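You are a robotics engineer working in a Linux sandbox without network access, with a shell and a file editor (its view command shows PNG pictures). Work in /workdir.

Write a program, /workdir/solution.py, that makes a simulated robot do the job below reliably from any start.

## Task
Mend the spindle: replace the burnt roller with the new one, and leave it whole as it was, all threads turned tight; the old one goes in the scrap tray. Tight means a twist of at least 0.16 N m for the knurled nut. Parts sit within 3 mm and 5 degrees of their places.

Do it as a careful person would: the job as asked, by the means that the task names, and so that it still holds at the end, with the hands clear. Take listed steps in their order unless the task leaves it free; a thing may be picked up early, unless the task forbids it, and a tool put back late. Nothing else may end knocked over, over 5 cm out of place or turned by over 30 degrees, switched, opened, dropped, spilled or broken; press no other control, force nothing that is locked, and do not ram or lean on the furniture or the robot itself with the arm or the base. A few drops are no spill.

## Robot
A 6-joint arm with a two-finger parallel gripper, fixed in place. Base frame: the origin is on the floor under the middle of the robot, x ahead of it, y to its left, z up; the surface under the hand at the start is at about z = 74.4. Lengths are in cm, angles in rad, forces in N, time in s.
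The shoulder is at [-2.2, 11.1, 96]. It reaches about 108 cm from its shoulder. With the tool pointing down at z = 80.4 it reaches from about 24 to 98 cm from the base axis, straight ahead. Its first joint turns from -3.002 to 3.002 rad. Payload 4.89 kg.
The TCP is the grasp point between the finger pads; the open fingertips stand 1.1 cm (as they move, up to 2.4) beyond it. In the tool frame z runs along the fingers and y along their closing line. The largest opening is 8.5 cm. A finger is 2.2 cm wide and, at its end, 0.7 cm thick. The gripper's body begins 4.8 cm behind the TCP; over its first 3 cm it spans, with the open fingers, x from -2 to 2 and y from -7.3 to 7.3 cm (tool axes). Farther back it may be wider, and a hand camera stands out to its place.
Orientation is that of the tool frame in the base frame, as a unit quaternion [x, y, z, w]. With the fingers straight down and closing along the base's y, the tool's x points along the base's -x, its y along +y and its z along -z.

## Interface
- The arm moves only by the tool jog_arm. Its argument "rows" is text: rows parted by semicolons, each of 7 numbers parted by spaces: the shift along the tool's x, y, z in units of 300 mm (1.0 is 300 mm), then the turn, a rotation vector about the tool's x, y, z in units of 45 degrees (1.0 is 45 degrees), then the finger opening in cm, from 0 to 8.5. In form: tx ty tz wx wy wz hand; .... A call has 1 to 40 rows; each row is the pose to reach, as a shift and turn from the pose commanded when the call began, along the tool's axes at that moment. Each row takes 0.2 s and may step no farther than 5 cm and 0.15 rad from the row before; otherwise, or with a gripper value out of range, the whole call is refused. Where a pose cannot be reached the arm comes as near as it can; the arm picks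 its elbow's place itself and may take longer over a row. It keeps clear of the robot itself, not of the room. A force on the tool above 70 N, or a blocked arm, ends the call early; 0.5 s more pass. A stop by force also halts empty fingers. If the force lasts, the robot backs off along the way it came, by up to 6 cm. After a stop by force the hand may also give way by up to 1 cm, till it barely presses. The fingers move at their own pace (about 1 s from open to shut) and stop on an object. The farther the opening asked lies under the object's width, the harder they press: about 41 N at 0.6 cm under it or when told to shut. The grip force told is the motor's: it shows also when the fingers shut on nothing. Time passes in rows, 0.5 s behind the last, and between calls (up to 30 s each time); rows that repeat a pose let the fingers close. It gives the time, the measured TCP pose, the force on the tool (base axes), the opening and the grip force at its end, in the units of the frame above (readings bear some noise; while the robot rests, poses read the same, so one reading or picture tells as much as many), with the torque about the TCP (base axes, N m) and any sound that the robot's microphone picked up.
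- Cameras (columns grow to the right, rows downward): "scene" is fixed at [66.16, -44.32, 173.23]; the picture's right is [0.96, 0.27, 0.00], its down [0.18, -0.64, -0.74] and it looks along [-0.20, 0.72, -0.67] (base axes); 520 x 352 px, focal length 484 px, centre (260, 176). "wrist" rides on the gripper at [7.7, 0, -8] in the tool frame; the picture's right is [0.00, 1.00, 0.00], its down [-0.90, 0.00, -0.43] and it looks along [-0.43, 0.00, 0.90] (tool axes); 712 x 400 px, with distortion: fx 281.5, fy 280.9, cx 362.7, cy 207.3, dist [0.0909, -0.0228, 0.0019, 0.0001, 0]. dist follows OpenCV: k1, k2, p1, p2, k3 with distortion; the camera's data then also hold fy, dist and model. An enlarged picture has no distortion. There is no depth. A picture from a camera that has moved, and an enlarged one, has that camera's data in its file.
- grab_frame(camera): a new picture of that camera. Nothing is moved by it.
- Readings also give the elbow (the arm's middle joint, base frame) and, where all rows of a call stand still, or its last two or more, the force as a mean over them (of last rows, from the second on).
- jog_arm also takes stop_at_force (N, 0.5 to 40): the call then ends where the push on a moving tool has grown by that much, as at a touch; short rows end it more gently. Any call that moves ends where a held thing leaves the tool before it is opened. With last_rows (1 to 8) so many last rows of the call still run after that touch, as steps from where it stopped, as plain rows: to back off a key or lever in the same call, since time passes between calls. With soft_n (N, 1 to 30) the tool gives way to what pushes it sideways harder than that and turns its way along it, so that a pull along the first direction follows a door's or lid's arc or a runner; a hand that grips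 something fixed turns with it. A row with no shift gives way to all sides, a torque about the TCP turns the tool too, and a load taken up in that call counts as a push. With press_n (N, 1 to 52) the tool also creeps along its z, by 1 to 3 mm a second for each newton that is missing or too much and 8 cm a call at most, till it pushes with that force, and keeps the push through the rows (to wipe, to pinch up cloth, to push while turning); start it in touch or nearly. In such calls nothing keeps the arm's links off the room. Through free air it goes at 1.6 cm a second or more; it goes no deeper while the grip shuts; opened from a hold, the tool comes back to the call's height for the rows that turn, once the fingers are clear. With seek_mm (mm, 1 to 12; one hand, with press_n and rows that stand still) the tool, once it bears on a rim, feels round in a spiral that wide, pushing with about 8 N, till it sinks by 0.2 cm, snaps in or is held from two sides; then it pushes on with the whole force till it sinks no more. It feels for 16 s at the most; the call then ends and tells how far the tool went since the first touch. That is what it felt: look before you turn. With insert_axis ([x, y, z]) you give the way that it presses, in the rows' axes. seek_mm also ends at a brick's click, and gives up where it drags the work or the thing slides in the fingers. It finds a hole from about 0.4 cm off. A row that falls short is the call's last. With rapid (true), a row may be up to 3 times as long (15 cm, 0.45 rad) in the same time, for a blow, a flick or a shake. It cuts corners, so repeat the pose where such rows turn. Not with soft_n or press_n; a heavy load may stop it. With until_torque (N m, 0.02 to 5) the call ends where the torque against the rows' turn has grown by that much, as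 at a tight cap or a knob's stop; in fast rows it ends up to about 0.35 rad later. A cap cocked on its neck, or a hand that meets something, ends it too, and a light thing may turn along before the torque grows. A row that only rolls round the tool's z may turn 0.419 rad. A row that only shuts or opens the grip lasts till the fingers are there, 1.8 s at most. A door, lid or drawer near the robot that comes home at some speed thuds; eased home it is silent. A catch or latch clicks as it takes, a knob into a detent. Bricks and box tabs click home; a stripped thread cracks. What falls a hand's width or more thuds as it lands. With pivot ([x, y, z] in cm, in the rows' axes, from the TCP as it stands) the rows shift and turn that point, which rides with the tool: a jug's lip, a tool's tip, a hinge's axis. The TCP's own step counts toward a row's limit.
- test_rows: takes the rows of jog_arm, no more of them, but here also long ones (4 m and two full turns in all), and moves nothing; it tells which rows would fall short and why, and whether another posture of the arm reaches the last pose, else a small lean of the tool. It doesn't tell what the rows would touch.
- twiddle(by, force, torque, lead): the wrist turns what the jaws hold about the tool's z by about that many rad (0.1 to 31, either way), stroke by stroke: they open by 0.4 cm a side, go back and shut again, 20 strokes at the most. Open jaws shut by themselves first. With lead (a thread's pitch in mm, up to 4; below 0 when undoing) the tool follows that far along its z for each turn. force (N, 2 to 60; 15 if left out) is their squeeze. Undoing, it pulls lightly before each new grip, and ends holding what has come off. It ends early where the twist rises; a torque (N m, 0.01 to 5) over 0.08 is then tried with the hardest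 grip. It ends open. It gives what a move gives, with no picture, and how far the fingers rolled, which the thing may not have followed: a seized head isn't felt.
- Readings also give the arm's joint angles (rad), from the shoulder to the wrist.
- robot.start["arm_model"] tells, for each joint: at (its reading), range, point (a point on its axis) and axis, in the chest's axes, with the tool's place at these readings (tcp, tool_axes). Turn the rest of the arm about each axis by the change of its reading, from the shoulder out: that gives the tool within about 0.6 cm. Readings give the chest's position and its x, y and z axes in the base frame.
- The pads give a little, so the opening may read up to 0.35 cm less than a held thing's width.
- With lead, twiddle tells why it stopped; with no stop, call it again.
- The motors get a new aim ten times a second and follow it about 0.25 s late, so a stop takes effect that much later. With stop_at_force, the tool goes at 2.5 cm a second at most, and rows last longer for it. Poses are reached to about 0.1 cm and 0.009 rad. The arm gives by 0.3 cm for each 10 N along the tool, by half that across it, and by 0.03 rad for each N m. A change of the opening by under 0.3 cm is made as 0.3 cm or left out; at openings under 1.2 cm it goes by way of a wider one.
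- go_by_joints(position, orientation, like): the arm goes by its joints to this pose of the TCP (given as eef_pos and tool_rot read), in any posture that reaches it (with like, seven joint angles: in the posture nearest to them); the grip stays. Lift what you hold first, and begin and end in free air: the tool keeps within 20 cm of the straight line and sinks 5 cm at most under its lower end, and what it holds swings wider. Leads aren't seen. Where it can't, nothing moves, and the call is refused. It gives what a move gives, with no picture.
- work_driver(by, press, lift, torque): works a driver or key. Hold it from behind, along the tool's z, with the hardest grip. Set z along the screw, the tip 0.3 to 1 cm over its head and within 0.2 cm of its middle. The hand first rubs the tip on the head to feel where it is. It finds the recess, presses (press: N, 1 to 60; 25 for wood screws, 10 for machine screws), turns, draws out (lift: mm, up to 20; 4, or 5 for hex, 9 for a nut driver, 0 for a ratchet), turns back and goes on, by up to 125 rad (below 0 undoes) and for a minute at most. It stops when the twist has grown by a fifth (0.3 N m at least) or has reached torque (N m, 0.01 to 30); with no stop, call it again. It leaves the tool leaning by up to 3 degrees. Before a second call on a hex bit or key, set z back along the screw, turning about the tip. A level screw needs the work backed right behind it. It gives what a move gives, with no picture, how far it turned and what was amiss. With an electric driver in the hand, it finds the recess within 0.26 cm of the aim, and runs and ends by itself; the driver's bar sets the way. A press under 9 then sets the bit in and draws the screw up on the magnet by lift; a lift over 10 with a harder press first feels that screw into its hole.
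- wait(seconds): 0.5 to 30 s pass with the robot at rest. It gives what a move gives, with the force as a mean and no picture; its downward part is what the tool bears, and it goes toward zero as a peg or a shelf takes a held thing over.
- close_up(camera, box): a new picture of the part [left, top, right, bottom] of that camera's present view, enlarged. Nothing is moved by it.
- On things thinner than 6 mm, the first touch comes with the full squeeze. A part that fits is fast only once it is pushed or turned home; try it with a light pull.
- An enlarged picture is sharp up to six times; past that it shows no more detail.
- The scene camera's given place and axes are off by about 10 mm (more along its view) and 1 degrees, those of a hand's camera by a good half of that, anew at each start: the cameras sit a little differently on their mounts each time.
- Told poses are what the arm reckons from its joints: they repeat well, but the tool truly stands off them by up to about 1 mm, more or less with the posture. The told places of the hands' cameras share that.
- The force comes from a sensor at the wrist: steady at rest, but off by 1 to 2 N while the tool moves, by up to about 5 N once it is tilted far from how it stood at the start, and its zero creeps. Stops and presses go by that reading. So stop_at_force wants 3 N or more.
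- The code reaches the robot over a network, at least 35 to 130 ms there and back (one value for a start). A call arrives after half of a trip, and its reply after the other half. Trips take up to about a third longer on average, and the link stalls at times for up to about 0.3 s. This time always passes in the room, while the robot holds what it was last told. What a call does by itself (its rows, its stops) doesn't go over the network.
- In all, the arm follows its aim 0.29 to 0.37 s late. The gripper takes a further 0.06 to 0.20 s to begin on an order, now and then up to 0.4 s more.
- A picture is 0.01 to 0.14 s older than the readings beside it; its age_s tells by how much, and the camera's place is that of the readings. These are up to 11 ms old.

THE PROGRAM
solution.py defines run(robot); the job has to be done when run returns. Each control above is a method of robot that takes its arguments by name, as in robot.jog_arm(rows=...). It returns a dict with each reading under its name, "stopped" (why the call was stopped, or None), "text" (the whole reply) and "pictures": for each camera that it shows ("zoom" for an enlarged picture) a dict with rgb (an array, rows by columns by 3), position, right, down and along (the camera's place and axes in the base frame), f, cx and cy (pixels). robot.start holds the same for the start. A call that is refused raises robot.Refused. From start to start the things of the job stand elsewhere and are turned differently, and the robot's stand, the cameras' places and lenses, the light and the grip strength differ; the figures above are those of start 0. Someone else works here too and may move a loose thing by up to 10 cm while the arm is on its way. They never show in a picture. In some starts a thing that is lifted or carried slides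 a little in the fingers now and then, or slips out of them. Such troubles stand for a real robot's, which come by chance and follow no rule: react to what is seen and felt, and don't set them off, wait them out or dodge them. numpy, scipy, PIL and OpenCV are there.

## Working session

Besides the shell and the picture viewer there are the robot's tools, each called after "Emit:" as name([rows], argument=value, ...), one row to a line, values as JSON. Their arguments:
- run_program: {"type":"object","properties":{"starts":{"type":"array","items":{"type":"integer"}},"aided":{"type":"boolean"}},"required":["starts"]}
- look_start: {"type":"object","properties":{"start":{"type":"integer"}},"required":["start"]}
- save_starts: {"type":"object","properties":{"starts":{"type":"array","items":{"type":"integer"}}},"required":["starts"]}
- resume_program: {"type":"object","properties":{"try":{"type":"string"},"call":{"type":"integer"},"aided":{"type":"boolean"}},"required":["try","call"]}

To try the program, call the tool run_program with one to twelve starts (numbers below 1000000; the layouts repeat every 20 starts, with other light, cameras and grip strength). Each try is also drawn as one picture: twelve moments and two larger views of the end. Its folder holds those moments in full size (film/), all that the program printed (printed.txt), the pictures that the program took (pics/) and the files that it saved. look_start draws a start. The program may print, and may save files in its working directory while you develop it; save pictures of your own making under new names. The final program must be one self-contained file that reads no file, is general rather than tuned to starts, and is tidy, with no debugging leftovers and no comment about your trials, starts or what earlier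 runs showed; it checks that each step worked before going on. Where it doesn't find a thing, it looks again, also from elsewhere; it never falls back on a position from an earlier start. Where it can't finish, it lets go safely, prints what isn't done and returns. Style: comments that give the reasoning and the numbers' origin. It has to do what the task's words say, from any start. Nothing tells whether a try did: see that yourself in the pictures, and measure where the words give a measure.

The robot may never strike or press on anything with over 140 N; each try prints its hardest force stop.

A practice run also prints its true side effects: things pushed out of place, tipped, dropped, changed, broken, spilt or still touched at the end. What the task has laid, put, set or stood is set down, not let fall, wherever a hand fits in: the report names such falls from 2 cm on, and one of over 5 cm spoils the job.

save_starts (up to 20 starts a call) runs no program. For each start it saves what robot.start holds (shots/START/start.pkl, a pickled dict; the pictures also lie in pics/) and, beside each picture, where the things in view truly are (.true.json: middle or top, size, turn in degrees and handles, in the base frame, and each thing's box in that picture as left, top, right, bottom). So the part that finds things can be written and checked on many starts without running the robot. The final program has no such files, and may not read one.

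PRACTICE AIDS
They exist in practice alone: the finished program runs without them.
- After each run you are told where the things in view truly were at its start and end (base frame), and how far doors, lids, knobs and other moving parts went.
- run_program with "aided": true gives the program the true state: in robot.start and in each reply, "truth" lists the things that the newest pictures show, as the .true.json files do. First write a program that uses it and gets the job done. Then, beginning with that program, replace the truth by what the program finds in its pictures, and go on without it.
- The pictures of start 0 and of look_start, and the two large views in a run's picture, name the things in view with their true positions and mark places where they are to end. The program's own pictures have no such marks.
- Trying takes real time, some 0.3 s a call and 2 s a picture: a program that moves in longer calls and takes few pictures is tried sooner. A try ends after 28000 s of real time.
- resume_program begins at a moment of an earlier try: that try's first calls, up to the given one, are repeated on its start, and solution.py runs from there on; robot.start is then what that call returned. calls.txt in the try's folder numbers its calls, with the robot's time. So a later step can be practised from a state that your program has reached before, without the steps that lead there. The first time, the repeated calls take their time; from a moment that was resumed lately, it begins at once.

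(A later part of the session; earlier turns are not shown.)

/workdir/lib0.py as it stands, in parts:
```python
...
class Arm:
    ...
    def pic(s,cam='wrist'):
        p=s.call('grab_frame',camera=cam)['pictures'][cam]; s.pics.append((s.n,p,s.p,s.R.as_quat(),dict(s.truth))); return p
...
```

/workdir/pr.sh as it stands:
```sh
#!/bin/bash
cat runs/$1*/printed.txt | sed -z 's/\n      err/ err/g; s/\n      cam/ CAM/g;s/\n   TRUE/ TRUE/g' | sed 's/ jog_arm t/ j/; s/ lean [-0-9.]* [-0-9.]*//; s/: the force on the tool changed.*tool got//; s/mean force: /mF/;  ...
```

Emit:
run_program(starts=[100,101,107,109,118,116], aided=true)

```text
start 100: the program ran to its end; ended at 284 s after 198 calls; force stops 0; side effects: none; picture: runs/009_start100/film.png
truly, at the start (base frame, cm): new roller middle [37.4, 44.9, 75.7], turned 1.0 degrees; guide flange middle [47.7, 49.3, 82.5], turned -33.0 degrees; brass spacer middle [47.7, 49.3, 84.0], turned -33.0 degrees; toothed pulley middle [47.7, 49.3, 85.5], turned -33.0 degrees; knurled nut middle [47.7, 49.3, 87.4], turned -117.0 degrees; burnt roller middle [47.7, 49.3, 80.4], turned -33.0 degrees; scrap tray top [52.8, 31.8, 74.8], turned -53.0 degrees
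truly, at the end (base frame, cm): new roller middle [37.4, 44.9, 75.7], turned 1.0 degrees; guide flange middle [20.0, 43.3, 75.2], turned -33.0 degrees; brass spacer middle [26.7, 39.1, 75.2], turned -33.0 degrees; toothed pulley middle [33.4, 34.7, 75.2], turned -33.0 degrees; knurled nut middle [40.2, 30.5, 75.3], turned -95.0 degrees; burnt roller middle [52.8, 31.7, 76.1], turned -33.0 degrees; scrap tray top [52.8, 31.8, 74.8], turned -53.0 degrees; scrap tray middle [52.8, 31.8, 75.9], turned -53.0 degrees
hanged by as much as was asked; the commanded pose now lies on the row's line, as far along as the tool got
      err [-0.07  0.09  0.  ] [-0.004  0.003 -0.002]
197 jog_arm t 282.2 [40.13, 30.48, 77.13] yaw 0.993 lean -0.003 -0.004 F [-0.3, -0.2, 0.3] T [0.03, -0.05, -0.01] w 4.63 0.1 mean force: [-0.14, -0.23, 0.29]
198 jog_arm t 283.9 [40.12, 30.46, 93.33] yaw 0.993 lean -0.002 -0.001 F [-0.5, -0.2, -0.5] T [0.02, -0.05, -0.01] w 4.63 0.0 
      err [-0.08  0.06  0.03] [-0.001  0.002 -0.002]

start 101: the program ran to its end; ended at 290 s after 188 calls; force stops 0; side effects: none; picture: runs/009_start101/film.png
truly, at the start (base frame, cm): new roller middle [34.5, 65.2, 76.2], turned -133.0 degrees; guide flange middle [33.4, 56.1, 83.0], turned -31.0 degrees; brass spacer middle [33.4, 56.1, 84.5], turned -31.0 degrees; toothed pulley middle [33.4, 56.1, 86.1], turned -31.0 degrees; knurled nut middle [33.4, 56.1, 87.7], turned -31.0 degrees; burnt roller middle [33.4, 56.1, 80.9], turned -31.0 degrees; scrap tray top [39.8, 37.7, 75.2], turned -9.0 degrees
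truly, at the end (base frame, cm): new roller middle [34.5, 65.2, 76.2], turned -133.0 degrees; guide flange middle [5.8, 49.4, 75.6], turned -31.0 degrees; brass spacer middle [12.6, 45.3, 75.6], turned -31.0 degrees; toothed pulley middle [19.5, 41.2, 75.6], turned -31.0 degrees; knurled nut middle [26.5, 37.0, 75.7], turned -62.0 degrees; burnt roller middle [39.8, 37.7, 76.5], turned -31.0 degrees; scrap tray top [39.8, 37.7, 75.2], turned -9.0 degrees; scrap tray middle [39.8, 37.7, 76.5], turned -9.0 degrees; leaflet middle [48.9, 74.4, 88.1], turned -33.0 degrees
the tool changed by as much as was asked; the commanded pose now lies on the row's line, as far along as the tool got
      err [-0.04  0.03  0.  ] [-0.001  0.002  0.001]
187 jog_arm t 288.1 [26.46, 37.03, 77.58] yaw 1.031 lean -0.002 -0.001 F [-0.4, 0.1, 0.0] T [-0.01, -0.06, 0.01] w 4.68 0.1 mean force: [-0.18, -0.1, 0.22]
188 jog_arm t 289.8 [26.52, 37.04, 93.62] yaw 1.031 lean -0.001 0.002 F [-0.3, -0.1, -1.0] T [0.02, -0.04, 0.01] w 4.68 0.1 
      err [0.02 0.04 0.02] [0.002 0.001 0.001]

start 107: the program ran to its end; ended at 337 s after 228 calls; force stops 0; side effects: none; picture: runs/009_start107/film.png
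truly, at the start (base frame, cm): new roller middle [43.2, 44.2, 74.5], turned -116.0 degrees; guide flange middle [47.3, 54.9, 81.3], turned -41.0 degrees; toothed pulley middle [47.3, 54.9, 84.3], turned -41.0 degrees; knurled nut middle [47.3, 54.9, 85.9], turned -41.0 degrees; burnt roller middle [47.3, 54.9, 79.2], turned -41.0 degrees; scrap tray top [57.1, 37.6, 73.6], turned -24.0 degrees; scrap tray middle [57.1, 37.6, 74.8], turned -24.0 degrees
truly, at the end (base frame, cm): new roller middle [43.2, 44.3, 74.5], turned -116.0 degrees; guide flange middle [19.0, 53.0, 74.0], turned -41.0 degrees; brass spacer middle [25.1, 47.7, 74.0], turned -41.0 degrees; toothed pulley middle [31.1, 42.6, 74.0], turned -41.0 degrees; knurled nut middle [37.2, 37.3, 74.1], turned 125.0 degrees; burnt roller middle [57.2, 37.6, 74.9], turned -41.0 degrees; scrap tray top [57.1, 37.6, 73.6], turned -24.0 degrees; scrap tray middle [57.1, 37.6, 74.8], turned -24.0 degrees
ool changed by as much as was asked; the commanded pose now lies on the row's line, as far along as the tool got
      err [-0.02  0.01  0.  ] [ 0.     0.    -0.004]
227 jog_arm t 335.6 [37.18, 37.31, 75.96] yaw 0.851 lean 0.000 0.000 F [-0.1, -0.7, 0.5] T [0.11, -0.02, 0.03] w 4.67 0.1 mean force: [-0.03, -0.75, 0.51]
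228 jog_arm t 337.1 [37.18, 37.28, 91.79] yaw 0.851 lean 0.002 0.001 F [-0.5, -0.8, -0.9] T [0.09, -0.08, -0.01] w 4.67 0.1 
      err [-0.02 -0.02 -0.01] [ 0.001 -0.002 -0.004]

start 109: the program crashed; ended at 263 s after 170 calls; force stops 0; side effects: none; picture: runs/009_start109/film.png
truly, at the start (base frame, cm): new roller middle [39.7, 40.9, 76.1], turned 93.0 degrees; guide flange middle [55.3, 37.2, 82.8], turned -48.0 degrees; brass spacer middle [55.3, 37.2, 84.3], turned -48.0 degrees; toothed pulley middle [55.3, 37.2, 85.8], turned -48.0 degrees; knurled nut middle [55.3, 37.2, 87.4], turned -48.0 degrees; burnt roller middle [55.3, 37.2, 80.8], turned -48.0 degrees; scrap tray top [62.0, 18.5, 75.2], turned -47.0 degrees; scrap tray middle [62.0, 18.5, 76.4], turned -47.0 degrees
truly, at the end (base frame, cm): new roller middle [39.8, 40.9, 76.1], turned 93.0 degrees; guide flange middle [17.6, 40.4, 75.6], turned 65.0 degrees; brass spacer middle [32.4, 32.3, 75.6], turned -142.0 degrees; toothed pulley middle [37.7, 26.7, 75.6], turned -48.0 degrees; knurled nut middle [43.1, 20.9, 75.7], turned -79.0 degrees; burnt roller middle [62.0, 18.5, 76.5], turned -48.0 degrees; scrap tray top [62.0, 18.5, 75.2], turned -47.0 degrees; scrap tray middle [62.0, 18.5, 76.4], turned -47.0 degrees
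                                                                                                                                                                                                                                                                                                                                                                                                                                                                                                                                                                                                                                                                                                                                                                                                                                                                                                                                                                                                                                                                                                                                                                                                                                                                                                                                                                                                                                                                                                                                                                           
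Traceback (most recent call last):
  File "solution.py", line 83, in run
    try: go(a)
         ~~^^^
  File "solution.py", line 149, in go
    a.move(at(P,z0+above+tip(d)-.5),step=0.15,stop_at_force=4)
    ~~~~~~^^^^^^^^^^^^^^^^^^^^^^^^^^^^^^^^^^^^^^^^^^^^^^^^^^^^
  File "solution.py", line 59, in move
    r=s.call('jog_arm',rows=';'.join(' '.join('%.6f'%v for v in r) for r in rows),**k)
  File "solution.py", line 18, in call
    r=s.note(getattr(s.r,name)(**k)); s.n+=1
             ~~~~~~~~~~~~~~~~~^^^^^
Refused: rows must be text of numbers, spaces and semicolons

start 118: the program ran to its end; ended at 301 s after 210 calls; force stops 0; side effects: none; picture: runs/009_start118/film.png
truly, at the start (base frame, cm): new roller middle [31.3, 55.3, 76.1], turned 127.0 degrees; guide flange middle [43.0, 57.3, 82.7], turned -31.0 degrees; brass spacer middle [43.0, 57.3, 84.2], turned -31.0 degrees; toothed pulley middle [43.0, 57.3, 85.7], turned -31.0 degrees; knurled nut middle [43.0, 57.3, 87.3], turned -31.0 degrees; burnt roller middle [43.0, 57.3, 80.7], turned -31.0 degrees; scrap tray top [59.7, 48.0, 75.2], turned -54.0 degrees
truly, at the end (base frame, cm): new roller middle [31.2, 55.3, 76.1], turned 127.0 degrees; guide flange middle [15.5, 50.4, 75.5], turned -31.0 degrees; brass spacer middle [22.4, 46.3, 75.5], turned -31.0 degrees; toothed pulley middle [29.2, 42.2, 75.5], turned -31.0 degrees; knurled nut middle [36.1, 38.2, 75.6], turned -101.0 degrees; burnt roller middle [59.7, 48.0, 76.5], turned -31.0 degrees; scrap tray top [59.7, 48.0, 75.2], turned -54.0 degrees; scrap tray middle [59.7, 48.0, 76.4], turned -54.0 degrees; leaflet middle [65.7, 71.0, 88.1], turned -37.0 degrees
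rce on the tool changed by as much as was asked; the commanded pose now lies on the row's line, as far along as the tool got
      err [0.03 0.06 0.  ] [0.    0.    0.001]
209 jog_arm t 299.3 [36.13, 38.16, 77.58] yaw 1.031 lean 0.000 0.000 F [0.2, -0.4, 0.6] T [0.06, 0.05, 0.01] w 4.56 0.0 mean force: [0.45, -0.32, 0.48]
210 jog_arm t 300.8 [36.06, 38.1, 93.29] yaw 1.031 lean 0.002 0.001 F [0.1, -0.4, -0.5] T [0.04, 0.04, -0.04] w 4.56 0.1 
      err [-0.04  0.    0.09] [ 0.001 -0.002  0.001]

start 116: the program ran to its end; ended at 332 s after 216 calls; force stops 0; side effects: none; picture: runs/009_start116/film.png
truly, at the start (base frame, cm): new roller middle [55.3, 19.3, 76.1], turned 20.0 degrees; guide flange middle [62.6, 28.9, 82.8], turned -59.0 degrees; brass spacer middle [62.6, 28.9, 84.4], turned -59.0 degrees; toothed pulley middle [62.6, 28.9, 85.9], turned -59.0 degrees; knurled nut middle [62.6, 28.9, 87.6], turned 87.0 degrees; burnt roller middle [62.6, 28.9, 80.8], turned -59.0 degrees; scrap tray top [69.5, 3.4, 75.1], turned -59.0 degrees
truly, at the end (base frame, cm): new roller middle [55.4, 19.2, 76.1], turned 20.0 degrees; guide flange middle [35.2, 35.7, 75.5], turned -59.0 degrees; brass spacer middle [39.4, 28.8, 75.5], turned -53.0 degrees; toothed pulley middle [43.4, 21.8, 75.5], turned -72.0 degrees; knurled nut middle [47.8, 15.1, 75.6], turned -14.0 degrees; burnt roller middle [69.5, 3.2, 76.4], turned -59.0 degrees; scrap tray top [69.5, 3.4, 75.1], turned -59.0 degrees; scrap tray middle [69.5, 3.4, 76.3], turned -59.0 degrees
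on the tool changed by as much as was asked; the commanded pose now lies on the row's line, as far along as the tool got
      err [ 0.08 -0.05  0.  ] [-0.001 -0.002 -0.005]
215 jog_arm t 330.0 [47.78, 15.15, 77.97] yaw 0.537 lean 0.002 -0.001 F [0.1, 0.0, 0.4] T [0.0, 0.03, 0.0] w 4.55 0.0 mean force: [0.22, -0.03, 0.61]
216 jog_arm t 331.6 [47.74, 15.15, 93.4] yaw 0.537 lean 0.004 -0.001 F [0.2, 0.1, 0.0] T [-0.01, 0.04, -0.01] w 4.55 0.1 
      err [ 0.04 -0.05  0.  ] [-0.001 -0.004 -0.005]
```

```bash
cd /workdir; for s in 100 101 107 109 118 116; do echo == $s; grep -E "STROKES|MOVED" runs/009_start$s/printed.txt | cut -c1-200; grep REL runs/009_start$s/printed.txt | sed 's/REL //; s/  */ /g; s/\[ /[/; s/\(knurled\|toothed\|brass\|guide\) //' | tr '\n' ';'; echo; ./pr.sh 009_start$s | grep -E "left|leave|sound|thud|click" | cut -c1-330;  done
```

```text
== 100
STROKES 5 0.9444444444444438 0.29999999999999716 15.43496258079152
low nut [-0.06 -0. 1.78] 0 3.12;held pulley [0.05 0.08 1.8 ] 0 3.6;low pulley [0.03 0.04 1.8 ] 0 3.6;held spacer [0.14 0.03 1.8 ] 0 2.08;low spacer [0.08 0. 1.91] 0 2.08;held flange [0. 0. 2.2] 0 2.64;low flange [0.12 -0.04 2.21] 0 2.64;held burnt roller [0. 0. 2.9] 0 4.68;low burnt roller [0.08 -0.05 2.94] 0 4.68;gripped new roller [0. 0. 2.94] 0 4.68;held new roller [0. 0. 2.9] 0 4.68;low new roller [0. 0. 2.94] 0 4.68;gripped flange [0. 0. 2.11] 0 2.64;held flange [0. 0. 2.2] 0 2.64;low flange [0. 0. 2.11] 0 2.64;gripped spacer [-0.08 0.05 1.81] 0 2.08;held spacer [-0.08 0.05 1.9 ] 0 2.08;low spacer [0. 0. 1.81] 0 2.08;gripped pulley [0. 0. 1.7] 0 3.6;held pulley [0. 0. 1.7] 0 3.6;low pulley [0. 0. 1.7] 0 3.6;gripped nut [0. 0. 1.88] 0 3.12;held nut [-0.08 0.05 1.9 ] 0 3.12;low nut [-0.08 0.05 1.88] 0 3.12;
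== 101
STROKES 6 0.9523809523809524 0.10000000000000853 15.443199918983197
low nut [-0.07 0.08 1.78] 0 3.15;held pulley [0. 0. 1.7] 0 3.63;low pulley [-0.03 0.1 1.7 ] 0 3.63;held spacer [0. 0. 1.9] 0 2.08;low spacer [0. 0.13 1.81] 0 2.08;held flange [0.05 0.09 2.1 ] 0 2.65;low flange [0.13 0.1 2.12] 0 2.65;held burnt roller [0. 0. 2.9] 0 4.77;low burnt roller [0. 0. 2.95] 0 4.77;gripped flange [0. 0. 2.12] 0 2.65;held flange [-0.03 0.14 2.1 ] 0 2.65;low flange [-0.03 0.14 2.02] 0 2.65;gripped spacer [0.05 0.09 1.81] 0 2.08;held spacer [0.05 0.09 1.8 ] 0 2.08;low spacer [0.05 0.09 1.81] 0 2.08;gripped pulley [0. 0. 1.7] 0 3.63;held pulley [0. 0. 1.7] 0 3.63;low pulley [-0.03 0.14 1.7 ] 0 3.63;gripped nut [0. 0. 1.88] 0 3.15;held nut [0. 0. 1.9] 0 3.15;low nut [0. 0. 1.88] 0 3.15;
== 107
STROKES 10 0.9444444444444438 0.0 15.661073603480645
low nut [-0.09 0.08 1.88] 0 3.08;held pulley [0. 0. 1.8] 0 3.61;low pulley [-0.01 0.09 1.8 ] 0 3.61;held spacer [0. 0. 1.9] 0 2.05;low spacer [-0. 0.03 1.91] 0 2.05;held flange [0. 0. 2.2] 0 2.65;low flange [-0.07 0.04 2.21] 0 2.65;held burnt roller [0. 0. 2.9] 0 4.67;low burnt roller [-0.07 -0.08 2.94] 0 4.67;gripped new roller [0. 0. 2.94] 0 4.53;held new roller [-0.08 0.07 2.9 ] 0 4.53;low new roller [-0.08 0.07 2.84] 0 4.53;gripped flange [0.07 0.08 2.11] 0 2.65;held flange [0.07 0.08 2.1 ] 0 2.65;low flange [0.07 0.08 2.21] 0 2.65;gripped spacer [-0.01 0.14 1.81] 0 2.05;held spacer [0. 0. 2.7] 0 2.05;low spacer [0. 0. 2.71] 0 2.05;gripped pulley [-0.08 0.07 1.7 ] 0 3.61;held pulley [-0.08 0.07 1.7 ] 0 3.61;low pulley [-0.08 0.07 1.7 ] 0 3.61;gripped nut [0. 0. 1.88] 0 3.08;held nut [0. 0. 1.9] 0 3.04;low nut [-0.08 0.07 1.88] 0 3.04;
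== 109
STROKES 6 0.9365079365079363 0.0 15.13714048924679
low nut [-0.1 -0.02 1.78] 0 3.08;held pulley [0.07 0.07 1.8 ] 0 3.56;low pulley [0.11 -0.03 1.8 ] 0 3.56;held spacer [-0.07 -0.07 1.9 ] 0 2.04;low spacer [-0.04 0.05 1.91] 0 2.04;held flange [0. 0. 2.2] 0 2.6;low flange [5.95 7.67 3.51] 0 1.84;held burnt roller [0. 0. 2.9] 0 4.64;low burnt roller [0.14 -0.01 2.83] 0 4.64;gripped new roller [0.07 -0.07 2.83] 0 4.56;held new roller [-0.07 -0.07 2.9 ] 0 4.56;low new roller [0. 0. 2.93] 0 4.56;gripped flange [0. 0. 2.11] 0 2.56;held flange [-0.07 -0.07 2.1 ] 0 2.56;low flange [-0.07 -0.07 2.11] 0 2.48;gripped spacer [-0.07 -0.07 1.81] 0 2.04;held spacer [-0.14 0.01 1.8 ] 0 2.04;low spacer [0.33 -0.37 11.1 ] 0 1.2;
102 j 169.5 [27.05 38.67 93.3] yaw 0.732 F [0.5 0.2 0.4] T [-0.01 0.07 -0.02] w 1.84 0.1 heard: thud | stopped in row 8: the held thing left the tool; the commanded pose is now the measured one err [-0. -0.01 0. ] [-0.002 -0.001 -0.001]
168 j 262.9 [32.37 32.76 86.7] yaw 0.732 F [0.0 0.5 1.0] T [-0.07 -0.02 0.02] w 1.2 0.0 heard: thud | stopped in row 3: the held thing left the tool; the commanded pose is now the measured one err [-0.03 -0.04 0. ] [-0.003 -0.003 -0.001]
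== 118
STROKES 7 0.9206349206349214 0.09999999999999432 15.133534106636986
low nut [0.01 0.03 1.78] 0 3.05;held pulley [0. 0. 1.8] 0 3.56;low pulley [0.14 0. 1.8 ] 0 3.56;held spacer [0. 0. 1.9] 0 2.04;low spacer [0.04 -0.01 1.91] 0 2.04;held flange [0. 0. 2.1] 0 2.55;low flange [0.08 0.02 2.1 ] 0 2.55;held burnt roller [0. 0. 3.] 0 4.59;low burnt roller [0. 0. 2.9] 0 4.59;gripped new roller [0. 0. 2.9] 0 4.56;held new roller [0. 0. 2.9] 0 4.56;low new roller [0.05 0.09 2.9 ] 0 4.56;gripped flange [0. 0. 2.2] 0 2.55;held flange [0. 0. 2.2] 0 2.55;low flange [0. 0. 2.2] 0 2.55;gripped spacer [0. 0. 1.91] 0 2.04;held spacer [0. 0. 1.8] 0 2.04;low spacer [0. 0. 1.81] 0 2.04;gripped pulley [0. 0. 1.8] 0 3.56;held pulley [0.05 0.09 1.8 ] 0 3.56;low pulley [0.14 0.03 1.8 ] 0 3.56;gripped nut [-0.09 0.05 1.98] 0 3.05;held nut [-0.03 0.14 2. ] 0 3.05;low nut [-0.09 0.05 1.98] 0 3.05;
== 116
STROKES 8 0.9365079365079363 0.10000000000000853 15.445816457910041
low nut [-0.17 -0.07 1.78] 0 3.05;held pulley [0.05 -0.09 1.8 ] 0 3.6;low pulley [0.06 -0.11 1.7 ] 0 3.55;held spacer [0.05 -0.09 1.9 ] 0 2.08;low spacer [0.08 -0.17 1.91] 0 2.08;held flange [0.05 -0.09 2.2 ] 0 2.65;low flange [0.12 -0.09 2.21] 0 2.65;held burnt roller [0.05 -0.09 2.9 ] 0 4.67;low burnt roller [0.1 -0.17 2.93] 1 4.67;gripped new roller [0.05 -0.09 2.93] 0 4.6;held new roller [0.05 -0.09 3. ] 0 4.6;low new roller [0.05 -0.09 2.93] 0 4.6;gripped flange [-0.03 -0.14 2.21] 0 2.65;held flange [-0.03 -0.14 2.2 ] 0 2.65;low flange [-0.03 -0.14 2.21] 0 2.65;gripped spacer [-0.03 -0.14 1.91] 0 2.08;held spacer [-0.03 -0.14 1.9 ] 0 2.08;low spacer [0.05 -0.09 1.91] 0 2.05;gripped pulley [0.05 -0.09 1.8 ] 0 3.55;held pulley [0.05 -0.09 1.8 ] 0 3.52;low pulley [0.05 -0.09 1.8 ] 0 3.52;gripped nut [0.05 -0.09 1.98] 0 3.05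;held nut [-0.09 -0.05 2.3 ] 1 3.05;low nut [0.05 -0.09 2.38] 1 3.05;
```

```bash
cd /workdir; for s in 100 107 109; do echo == $s; sed -n '1,/STROKES/p' runs/009_start$s/printed.txt | grep jog_arm | tail -n +14 | awk '{for(i=1;i<=NF;i++) if($i=="F") printf "%s/%s ", $7,$(i+3); if(NR%6==0) print ""}' | tr -d ']' | tail -4; echo; done
python3 - <<'EOF'
import pickle,numpy as np,cv2
from scipy.spatial.transform import Rotation as Rot
L=[]
for s in [100,101,107,109,116,118]:
    D=pickle.load(open(f'runs/009_start{s}/data.pkl','rb'))
    row=[]
    for t in ['survey','rep','held toothed pulley','held guide flange','parked']:
        d=[d for d in D if d['tag']==t][0]
        row.append(cv2.resize(d['pic']['rgb'],(392,220),interpolation=cv2.INTER_AREA))
    L.append(np.hstack(row))
cv2.imwrite('v/a.png',np.vstack(L)[:,:,::-1])
for s in range(0,20,3):
    d=pickle.load(open(f'shots/{s}/start.pkl','rb')); p=d['pictures']['wrist']; R=Rot.from_quat(d['tool_rot'])
    print(np.round(R.inv().apply(p['position']-d['eef_pos']),2),np.round(R.inv().apply(p['along']),4),p['f'],p['fy'],p['cx'],p['cy'],p['dist'][:2])
EOF
```

```text
== 100
89.44/0.3 89.55/2.4 89.55/-5.7 89.55/-1.1 89.51/-0.1 89.5/0.4 
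89.51/0.7 89.64/0.4 89.64/-5.7 89.64/-0.7 89.64/0.1 89.61/0.1 
89.62/0.4 89.74/0.5 89.74/-5.6 89.74/-0.6 89.74/0.4 89.72/0.1 
89.73/0.1 89.84/0.1 90.05/-0.7 
== 107
88.54/-0.8 88.66/2.2 88.66/-3.5 88.66/0.1 88.61/-0.6 88.62/-0.7 
88.63/-0.3 88.76/-0.3 88.76/-4.7 88.76/-0.5 88.69/0.0 88.7/-0.7 
88.71/-0.9 88.77/-0.8 89.05/-2.0 88.79/-0.9 88.81/-0.4 88.81/-0.4 
88.82/0.1 88.88/-0.9 89.16/-1.4 
== 109
89.53/0.2 89.67/0.5 89.68/-5.8 89.67/-0.7 89.68/-0.2 89.67/0.4 
89.68/0.5 89.78/2.7 89.79/-5.4 89.78/1.9 89.71/-0.1 89.72/0.0 
89.73/0.8 89.83/0.1 89.83/-4.6 89.83/-0.1 89.83/-0.1 89.82/0.2 
89.83/0.6 89.95/-0.1 90.12/-0.7 
[ 7.74  0.01 -7.98] [-4.301e-01  5.000e-04  9.028e-01] 281.5 280.9 362.7 207.3 [ 0.0909 -0.0228]
[ 7.74  0.01 -8.01] [-4.302e-01  4.000e-04  9.028e-01] 281.5 280.9 362.7 207.3 [ 0.0909 -0.0228]
[ 7.75 -0.01 -7.97] [-0.4298  0.0012  0.9029] 281.5 280.9 362.7 207.3 [ 0.0909 -0.0228]
[ 7.74 -0.03 -7.97] [-4.317e-01  3.000e-04  9.020e-01] 281.5 280.9 362.7 207.3 [ 0.0909 -0.0228]
[ 7.69 -0.03 -7.98] [-4.299e-01  2.000e-04  9.030e-01] 281.5 280.9 362.7 207.3 [ 0.0909 -0.0228]
[ 7.74 -0.   -7.98] [-4.320e-01 -7.000e-04  9.019e-01] 281.5 280.9 362.7 207.3 [ 0.0909 -0.0228]
[ 7.76  0.01 -8.  ] [-4.317e-01  6.000e-04  9.020e-01] 281.5 280.9 362.7 207.3 [ 0.0909 -0.0228]
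```

View /workdir/v/a.png

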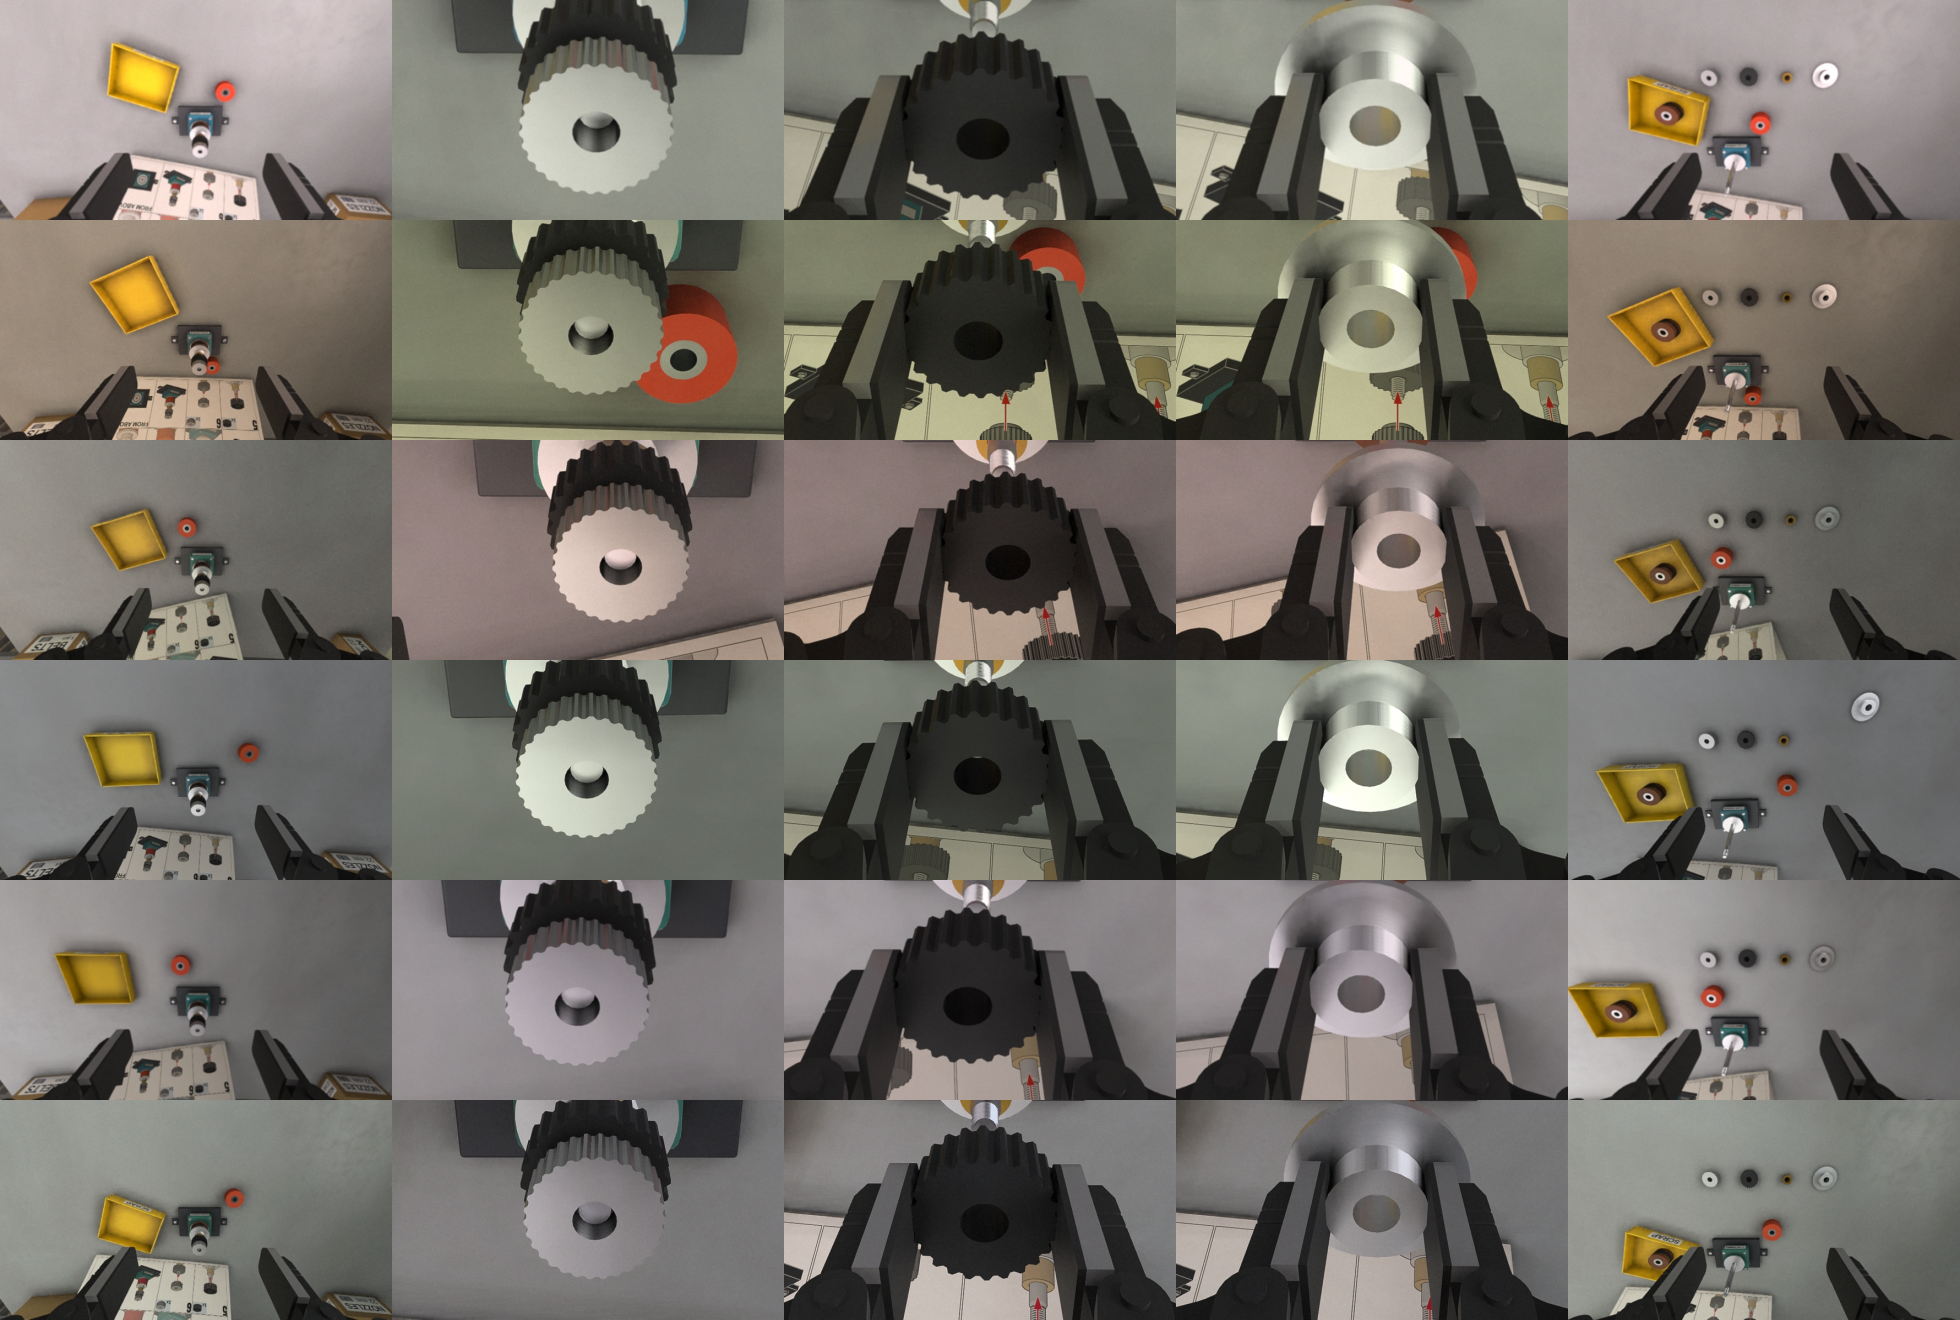

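```bash
mkdir -p /workdir/src; cd /workdir; cat > vis0.py <<'EOF'
import numpy as np, cv2, pickle
from scipy.ndimage import map_coordinates
from scipy.optimize import least_squares
from scipy.spatial.transform import Rotation as Rot
UP=np.array([0,0,1.0])
class View:
    def __init__(s,pic,eye=None,axes=None):
        s.rgb=pic['rgb']; s.eye=np.array(pic['position'],float) if eye is None else eye
        s.axes=np.array([pic['right'],pic['down'],pic['along']]) if axes is None else axes
        s.f=np.array([pic['f'],pic.get('fy',pic['f'])]); s.c=np.array([pic['cx'],pic['cy']])-0.5; s.dist=pic.get('dist')
        s.soft=cv2.GaussianBlur(np.sqrt(s.rgb.astype(np.float32)+4),(0,0),1.0)
    def project(s,P):
        q=(P-s.eye)@s.axes.T; x=q[...,0]/q[...,2]; y=q[...,1]/q[...,2]
        if s.dist is not None:
            k1,k2,p1,p2,k3=s.dist; r=np.minimum(x*x+y*y,3); g=1+r*(k1+r*(k2+r*k3))
            x,y=x*g+2*p1*x*y+p2*(r+2*x*x),y*g+p1*(r+2*y*y)+2*p2*x*y
        return np.stack([x,y],-1)*s.f+s.c
    def hit(s,uv,z):
        xy=(uv-s.c)/s.f
        d=np.concatenate([xy,np.ones(xy.shape[:-1]+(1,))],-1)@s.axes
        return s.eye+d*((z-s.eye[2])/d[...,2:])
    def top(s,c,z,half,res,yaw=0):
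        g=np.arange(-half,half+1e-6,res); X,Y=np.meshgrid(g,g)
        P=np.stack([c[0]+X*np.cos(yaw)-Y*np.sin(yaw),c[1]+X*np.sin(yaw)+Y*np.cos(yaw),0*X+z],-1); uv=s.project(P).astype(np.float32)
        return cv2.remap(s.rgb,uv[...,0],uv[...,1],cv2.INTER_LINEAR)
A=np.arange(72)*np.pi/36; CIR=np.stack([np.cos(A),np.sin(A),0*A],1)
def edges(v,c,r,reach):
    t=np.linspace(-reach,reach,61)
    P=c+CIR[:,None]*(r+t)[None,:,None]; uv=v.project(P)
    I=np.stack([map_coordinates(v.soft[...,k],[uv[...,1],uv[...,0]],order=3,prefilter=False) for k in range(3)],-1)
    g=np.linalg.norm(np.gradient(I,axis=1),axis=-1); k=g.argmax(1)
    return uv[np.arange(72),k]
def ring(v,c,r):
    best=None
    gx=cv2.Sobel(v.soft,-1,1,0)/8; gy=cv2.Sobel(v.soft,-1,0,1)/8
    Z=((gx+1j*gy)**2).sum(-1)/((gx*gx+gy*gy).sum(-1)+0.1**2)
    g=np.arange(-1.5,1.5,0.03); X,Y=np.meshgrid(g,g); C=c+np.stack([X,Y,0*X],-1).reshape(-1,3)
    for k in [0.9,0.95,1,1.05,1.1]:
        uv=v.project(C[:,None]+CIR[::2]*r*k); t=np.roll(uv,1,1)-np.roll(uv,-1,1); n=t[...,1]-1j*t[...,0]; n=(n/abs(n))**2
        sc=(Z[np.clip(np.round(uv[...,1]).astype(int),0,Z.shape[0]-1),np.clip(np.round(uv[...,0]).astype(int),0,Z.shape[1]-1)]*n.conj()).real.mean(1)
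        if best is None or sc.max()>best[0]: best=(sc.max(),C[sc.argmax()],r*k)
    sc,c,r=best
    for reach in [0.1,0.05]:
        uv=edges(v,c,r,reach); P=v.hit(uv,c[2])
        o=least_squares(lambda x:np.hypot(P[:,0]-x[0],P[:,1]-x[1])-x[2],[c[0],c[1],r],loss='cauchy',f_scale=0.005)
        c=np.r_[o.x[:2],c[2]]; r=o.x[2]
    return c,r,sc,uv[abs(o.fun)<0.015],np.median(abs(o.fun))
MT=np.array([7.74,0,-7.98]); MR=Rot.from_matrix(np.array([[0,1,0],[-0.9025,0,-0.4307],[-0.4307,0,0.9025]]).T)
def viewof(d,mode='c',x=np.zeros(6)):
    if mode=='c': p,R=d['cp'],Rot.from_quat(d['cq'])
    elif mode=='e': p,R=d['p'],Rot.from_quat(d['q'])
    else:
        R=Rot.from_matrix(np.array([d['pic'][k] for k in ('right','down','along')]).T)*MR.inv(); p=d['pic']['position']-R.apply(MT)
    return View(d['pic'],p+R.apply(MT+x[:3]),(R*Rot.from_rotvec(x[3:6])*MR).as_matrix().T)
EOF
cat > t1.py <<'EOF'
from vis0 import *
np.set_printoptions(precision=3,suppress=True,linewidth=200)
CAL={}
for s in [100,101,107,109,116,118]:
    D=pickle.load(open(f'runs/009_start{s}/data.pkl','rb'))
    T=D[0]['truth']; nut=T['knurled nut']; c0=np.r_[nut['centre'][:2],nut['foot_top_z'][1]]
    O=[]
    for d in D:
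        if d['tag'] in('cal','rep'):
            c,r,sc,uv,res=ring(viewof(d),c0,0.475); O.append((d,uv,sc,res))
    print(s,'scores',np.array([o[2] for o in O]))
    for mode in 'cep':
        def f(x):
            out=[]
            for d,uv,_,_ in O:
                P=viewof(d,mode,x).hit(uv,c0[2])[:,:2]-x[6:8]
                n=P/np.linalg.norm(P,axis=1)[:,None]; e=np.linalg.norm(P,axis=1)-x[8]
                k=np.linalg.lstsq(np.c_[n,np.ones(len(n))],e,rcond=None)[0]
                out+=[k[0]/0.03,k[1]/0.03,k[2]/0.004]
            return np.r_[out,x[:3]/0.6,x[3:6]/0.01]
        x=np.r_[np.zeros(6),c0[:2],0.475]
        def f0(x): return np.r_[np.concatenate([viewof(d,mode,x).hit(uv,c0[2])[:,:2].mean(0)-x[6:8] for d,uv,_,_ in O])/0.05,x[:3]/0.6,x[3:6]/0.01,x[8]-0.475]
        x=least_squares(f0,x).x
        o=least_squares(f,x); r=o.fun[:-6].reshape(-1,3)
        print('  ',mode,o.x[:6],o.x[6:8]-c0[:2],o.x[8].round(3),'rms',(r[:,:2].std()*0.03).round(3),(r[:,2].std()*0.004).round(4))
        if mode=='c': CAL[s]=o.x
pickle.dump(CAL,open('cal009.pkl','wb'))
EOF
python3 t1.py
```

```text
100 scores [0.777 0.681 0.642 0.667 0.909 0.682 0.9   0.864 0.543 0.689]
   c [-0.168  0.071  1.134  0.    -0.013 -0.   ] [-0.049 -0.103] 0.489 rms 0.053 0.0331
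   e [-0.187  0.035  1.128 -0.002 -0.013 -0.002] [-0.067 -0.039] 0.49 rms 0.045 0.0331
   p [-0.148  0.054  1.13  -0.    -0.014  0.   ] [-0.062 -0.078] 0.49 rms 0.046 0.0327
101 scores [0.863 0.955 0.732 0.95  0.936 0.937 0.946 0.859 0.826 0.872]
   c [ 0.73  -2.567  1.594 -0.143 -0.1   -0.064] [-0.38   0.556] -0.935 rms 1.463 0.0239
   e [ 0.781 -2.64   1.429 -0.139 -0.097 -0.069] [-0.411  0.556] -0.981 rms 1.507 0.0312
   p [ 0.779 -2.735  1.411 -0.142 -0.097 -0.074] [-0.424  0.567] -0.981 rms 1.511 0.0612
107 scores [0.95  0.974 0.847 0.925 0.945 0.951 0.887 0.953 0.955 0.871]
   c [ 0.365 -0.402 -0.273  0.009 -0.003  0.002] [ 0.038 -0.083] 0.492 rms 0.022 0.0018
   e [ 0.364 -0.404 -0.294  0.01  -0.002  0.003] [ 0.029 -0.043] 0.493 rms 0.008 0.0016
   p [ 0.379 -0.4   -0.29   0.011 -0.002  0.003] [ 0.034 -0.04 ] 0.494 rms 0.012 0.0016
109 scores [0.86  0.862 0.758 0.882 0.845 0.898 0.833 0.954 0.738 0.844]
   c [-0.272  0.218  0.166 -0.012  0.005  0.005] [-0.044  0.015] 0.492 rms 0.02 0.0008
   e [-0.251  0.234  0.167 -0.012  0.005  0.009] [-0.001  0.007] 0.493 rms 0.012 0.0015
   p [-0.22   0.219  0.151 -0.012  0.004  0.009] [-0.001  0.002] 0.494 rms 0.01 0.0013
116 scores [0.905 0.891 0.859 0.893 0.922 0.908 0.906 0.852 0.904 0.796]
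   c [-0.165  0.472  0.507  0.002  0.003 -0.007] [-0.149  0.035] 0.492 rms 0.013 0.0017
   e [-0.038  0.512  0.41   0.006 -0.002 -0.006] [-0.081 -0.025] 0.497 rms 0.011 0.0017
   p [-0.059  0.475  0.381  0.004  0.001 -0.004] [-0.109 -0.026] 0.497 rms 0.012 0.0018
118 scores [0.937 0.937 0.843 0.913 0.894 0.901 0.898 0.982 0.952 0.963]
   c [-0.365  0.114  0.356  0.003  0.008  0.001] [ 0.028 -0.064] 0.491 rms 0.015 0.0011
   e [-0.378  0.117  0.346  0.006  0.009 -0.003] [ 0.029 -0.046] 0.491 rms 0.011 0.0008
   p [-0.334  0.104  0.382  0.006  0.006 -0.005] [ 0.028 -0.047] 0.491 rms 0.008 0.0005
```

```bash
cd /workdir; cat > t2.py <<'EOF'
from vis0 import *
np.set_printoptions(precision=3,suppress=True,linewidth=200)
CAL=pickle.load(open('cal009.pkl','rb'))
ims=[]
for s in [107,109,116,118]:
    D=pickle.load(open(f'runs/009_start{s}/data.pkl','rb')); x=CAL[s]
    T=D[0]['truth']; z0=T['new roller']['foot_top_z'][0]; sc=(T['toothed pulley']['foot_top_z'][1]-z0)/12.6
    out=[]
    for n,ro in [('knurled nut',1.6),('toothed pulley',1.8),('brass spacer',1.1),('guide flange',1.4),('burnt roller',2.5),('burnt roller',1.1)]:
        d=[d for d in D if d['tag']=='table '+n][0]; t=d['truth'][n]; v=viewof(d,'e',x)
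        c,r,q,uv,res=ring(v,np.r_[t['centre'][:2],t['foot_top_z'][1]],0.56 if 'nut' not in n else 0.5)
        P=v.hit(edges(v,c,ro*sc,0.2),c[2]); rr=np.linalg.norm(P-c,axis=1)
        out.append('%s %.3f %.2f out %s'%(n[-6:],r,q,np.percentile(rr,[20,50,80])/sc))
    print(s,round(sc,3),out)
    if s in (107,118):
        d=[d for d in D if d['tag']=='high'][0]; v=viewof(d,'e',x); c=T['knurled nut']['centre']; yaw=np.radians(T['burnt roller']['yaw'])
        d2=[d for d in D if d['tag']=='parked'][0]; v2=viewof(d2,'e',x)
        row=[]
        for vv,z in [(v,1.2),(v,4.4),(v2,1.2),(v2,4.4)]:
            im=vv.top(c,z0+z*sc,10*sc,0.05*sc,yaw)[::-1].copy()
            for k in range(0,401,40): im[k,::4]=255; im[::4,k]=255
            row.append(im)
        ims.append(np.hstack(row))
cv2.imwrite('v/a.png',np.vstack(ims)[:,:,::-1])
EOF
python3 t2.py
```

```text
107 0.944 ['ed nut 0.492 1.00 out [1.635 1.664 1.692]', 'pulley 0.586 0.98 out [1.849 1.916 1.989]', 'spacer 0.584 0.99 out [1.086 1.093 1.093]', 'flange 0.583 0.99 out [1.365 1.393 1.428]', 'roller 0.580 0.99 out [2.465 2.472 2.479]', 'roller 0.580 0.99 out [1.093 1.093 1.093]']
109 0.937 ['ed nut 0.491 1.00 out [1.636 1.664 1.698]', 'pulley 0.587 0.99 out [1.85  1.928 1.992]', 'spacer 0.585 0.99 out [1.093 1.096 1.1  ]', 'flange 0.354 0.02 out [1.186 1.186 1.186]', 'roller 0.582 0.99 out [2.479 2.486 2.493]', 'roller 0.582 0.99 out [1.093 1.1   1.1  ]']
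116 0.937 ['ed nut 0.483 0.99 out [1.621 1.65  1.678]', 'pulley 0.579 0.99 out [1.843 1.939 1.978]', 'spacer 0.576 0.99 out [1.079 1.082 1.093]', 'flange 0.578 0.99 out [1.372 1.386 1.393]', 'roller 0.574 0.99 out [2.464 2.472 2.479]', 'roller 0.574 0.99 out [1.093 1.093 1.093]']
118 0.921 ['ed nut 0.489 0.99 out [1.643 1.672 1.709]', 'pulley 0.583 0.98 out [1.865 1.912 2.01 ]', 'spacer 0.582 0.99 out [1.1   1.1   1.107]', 'flange 0.581 0.99 out [1.393 1.4   1.443]', 'roller 0.579 0.99 out [2.5   2.5   2.507]', 'roller 0.579 0.99 out [1.1   1.1   1.107]']
```

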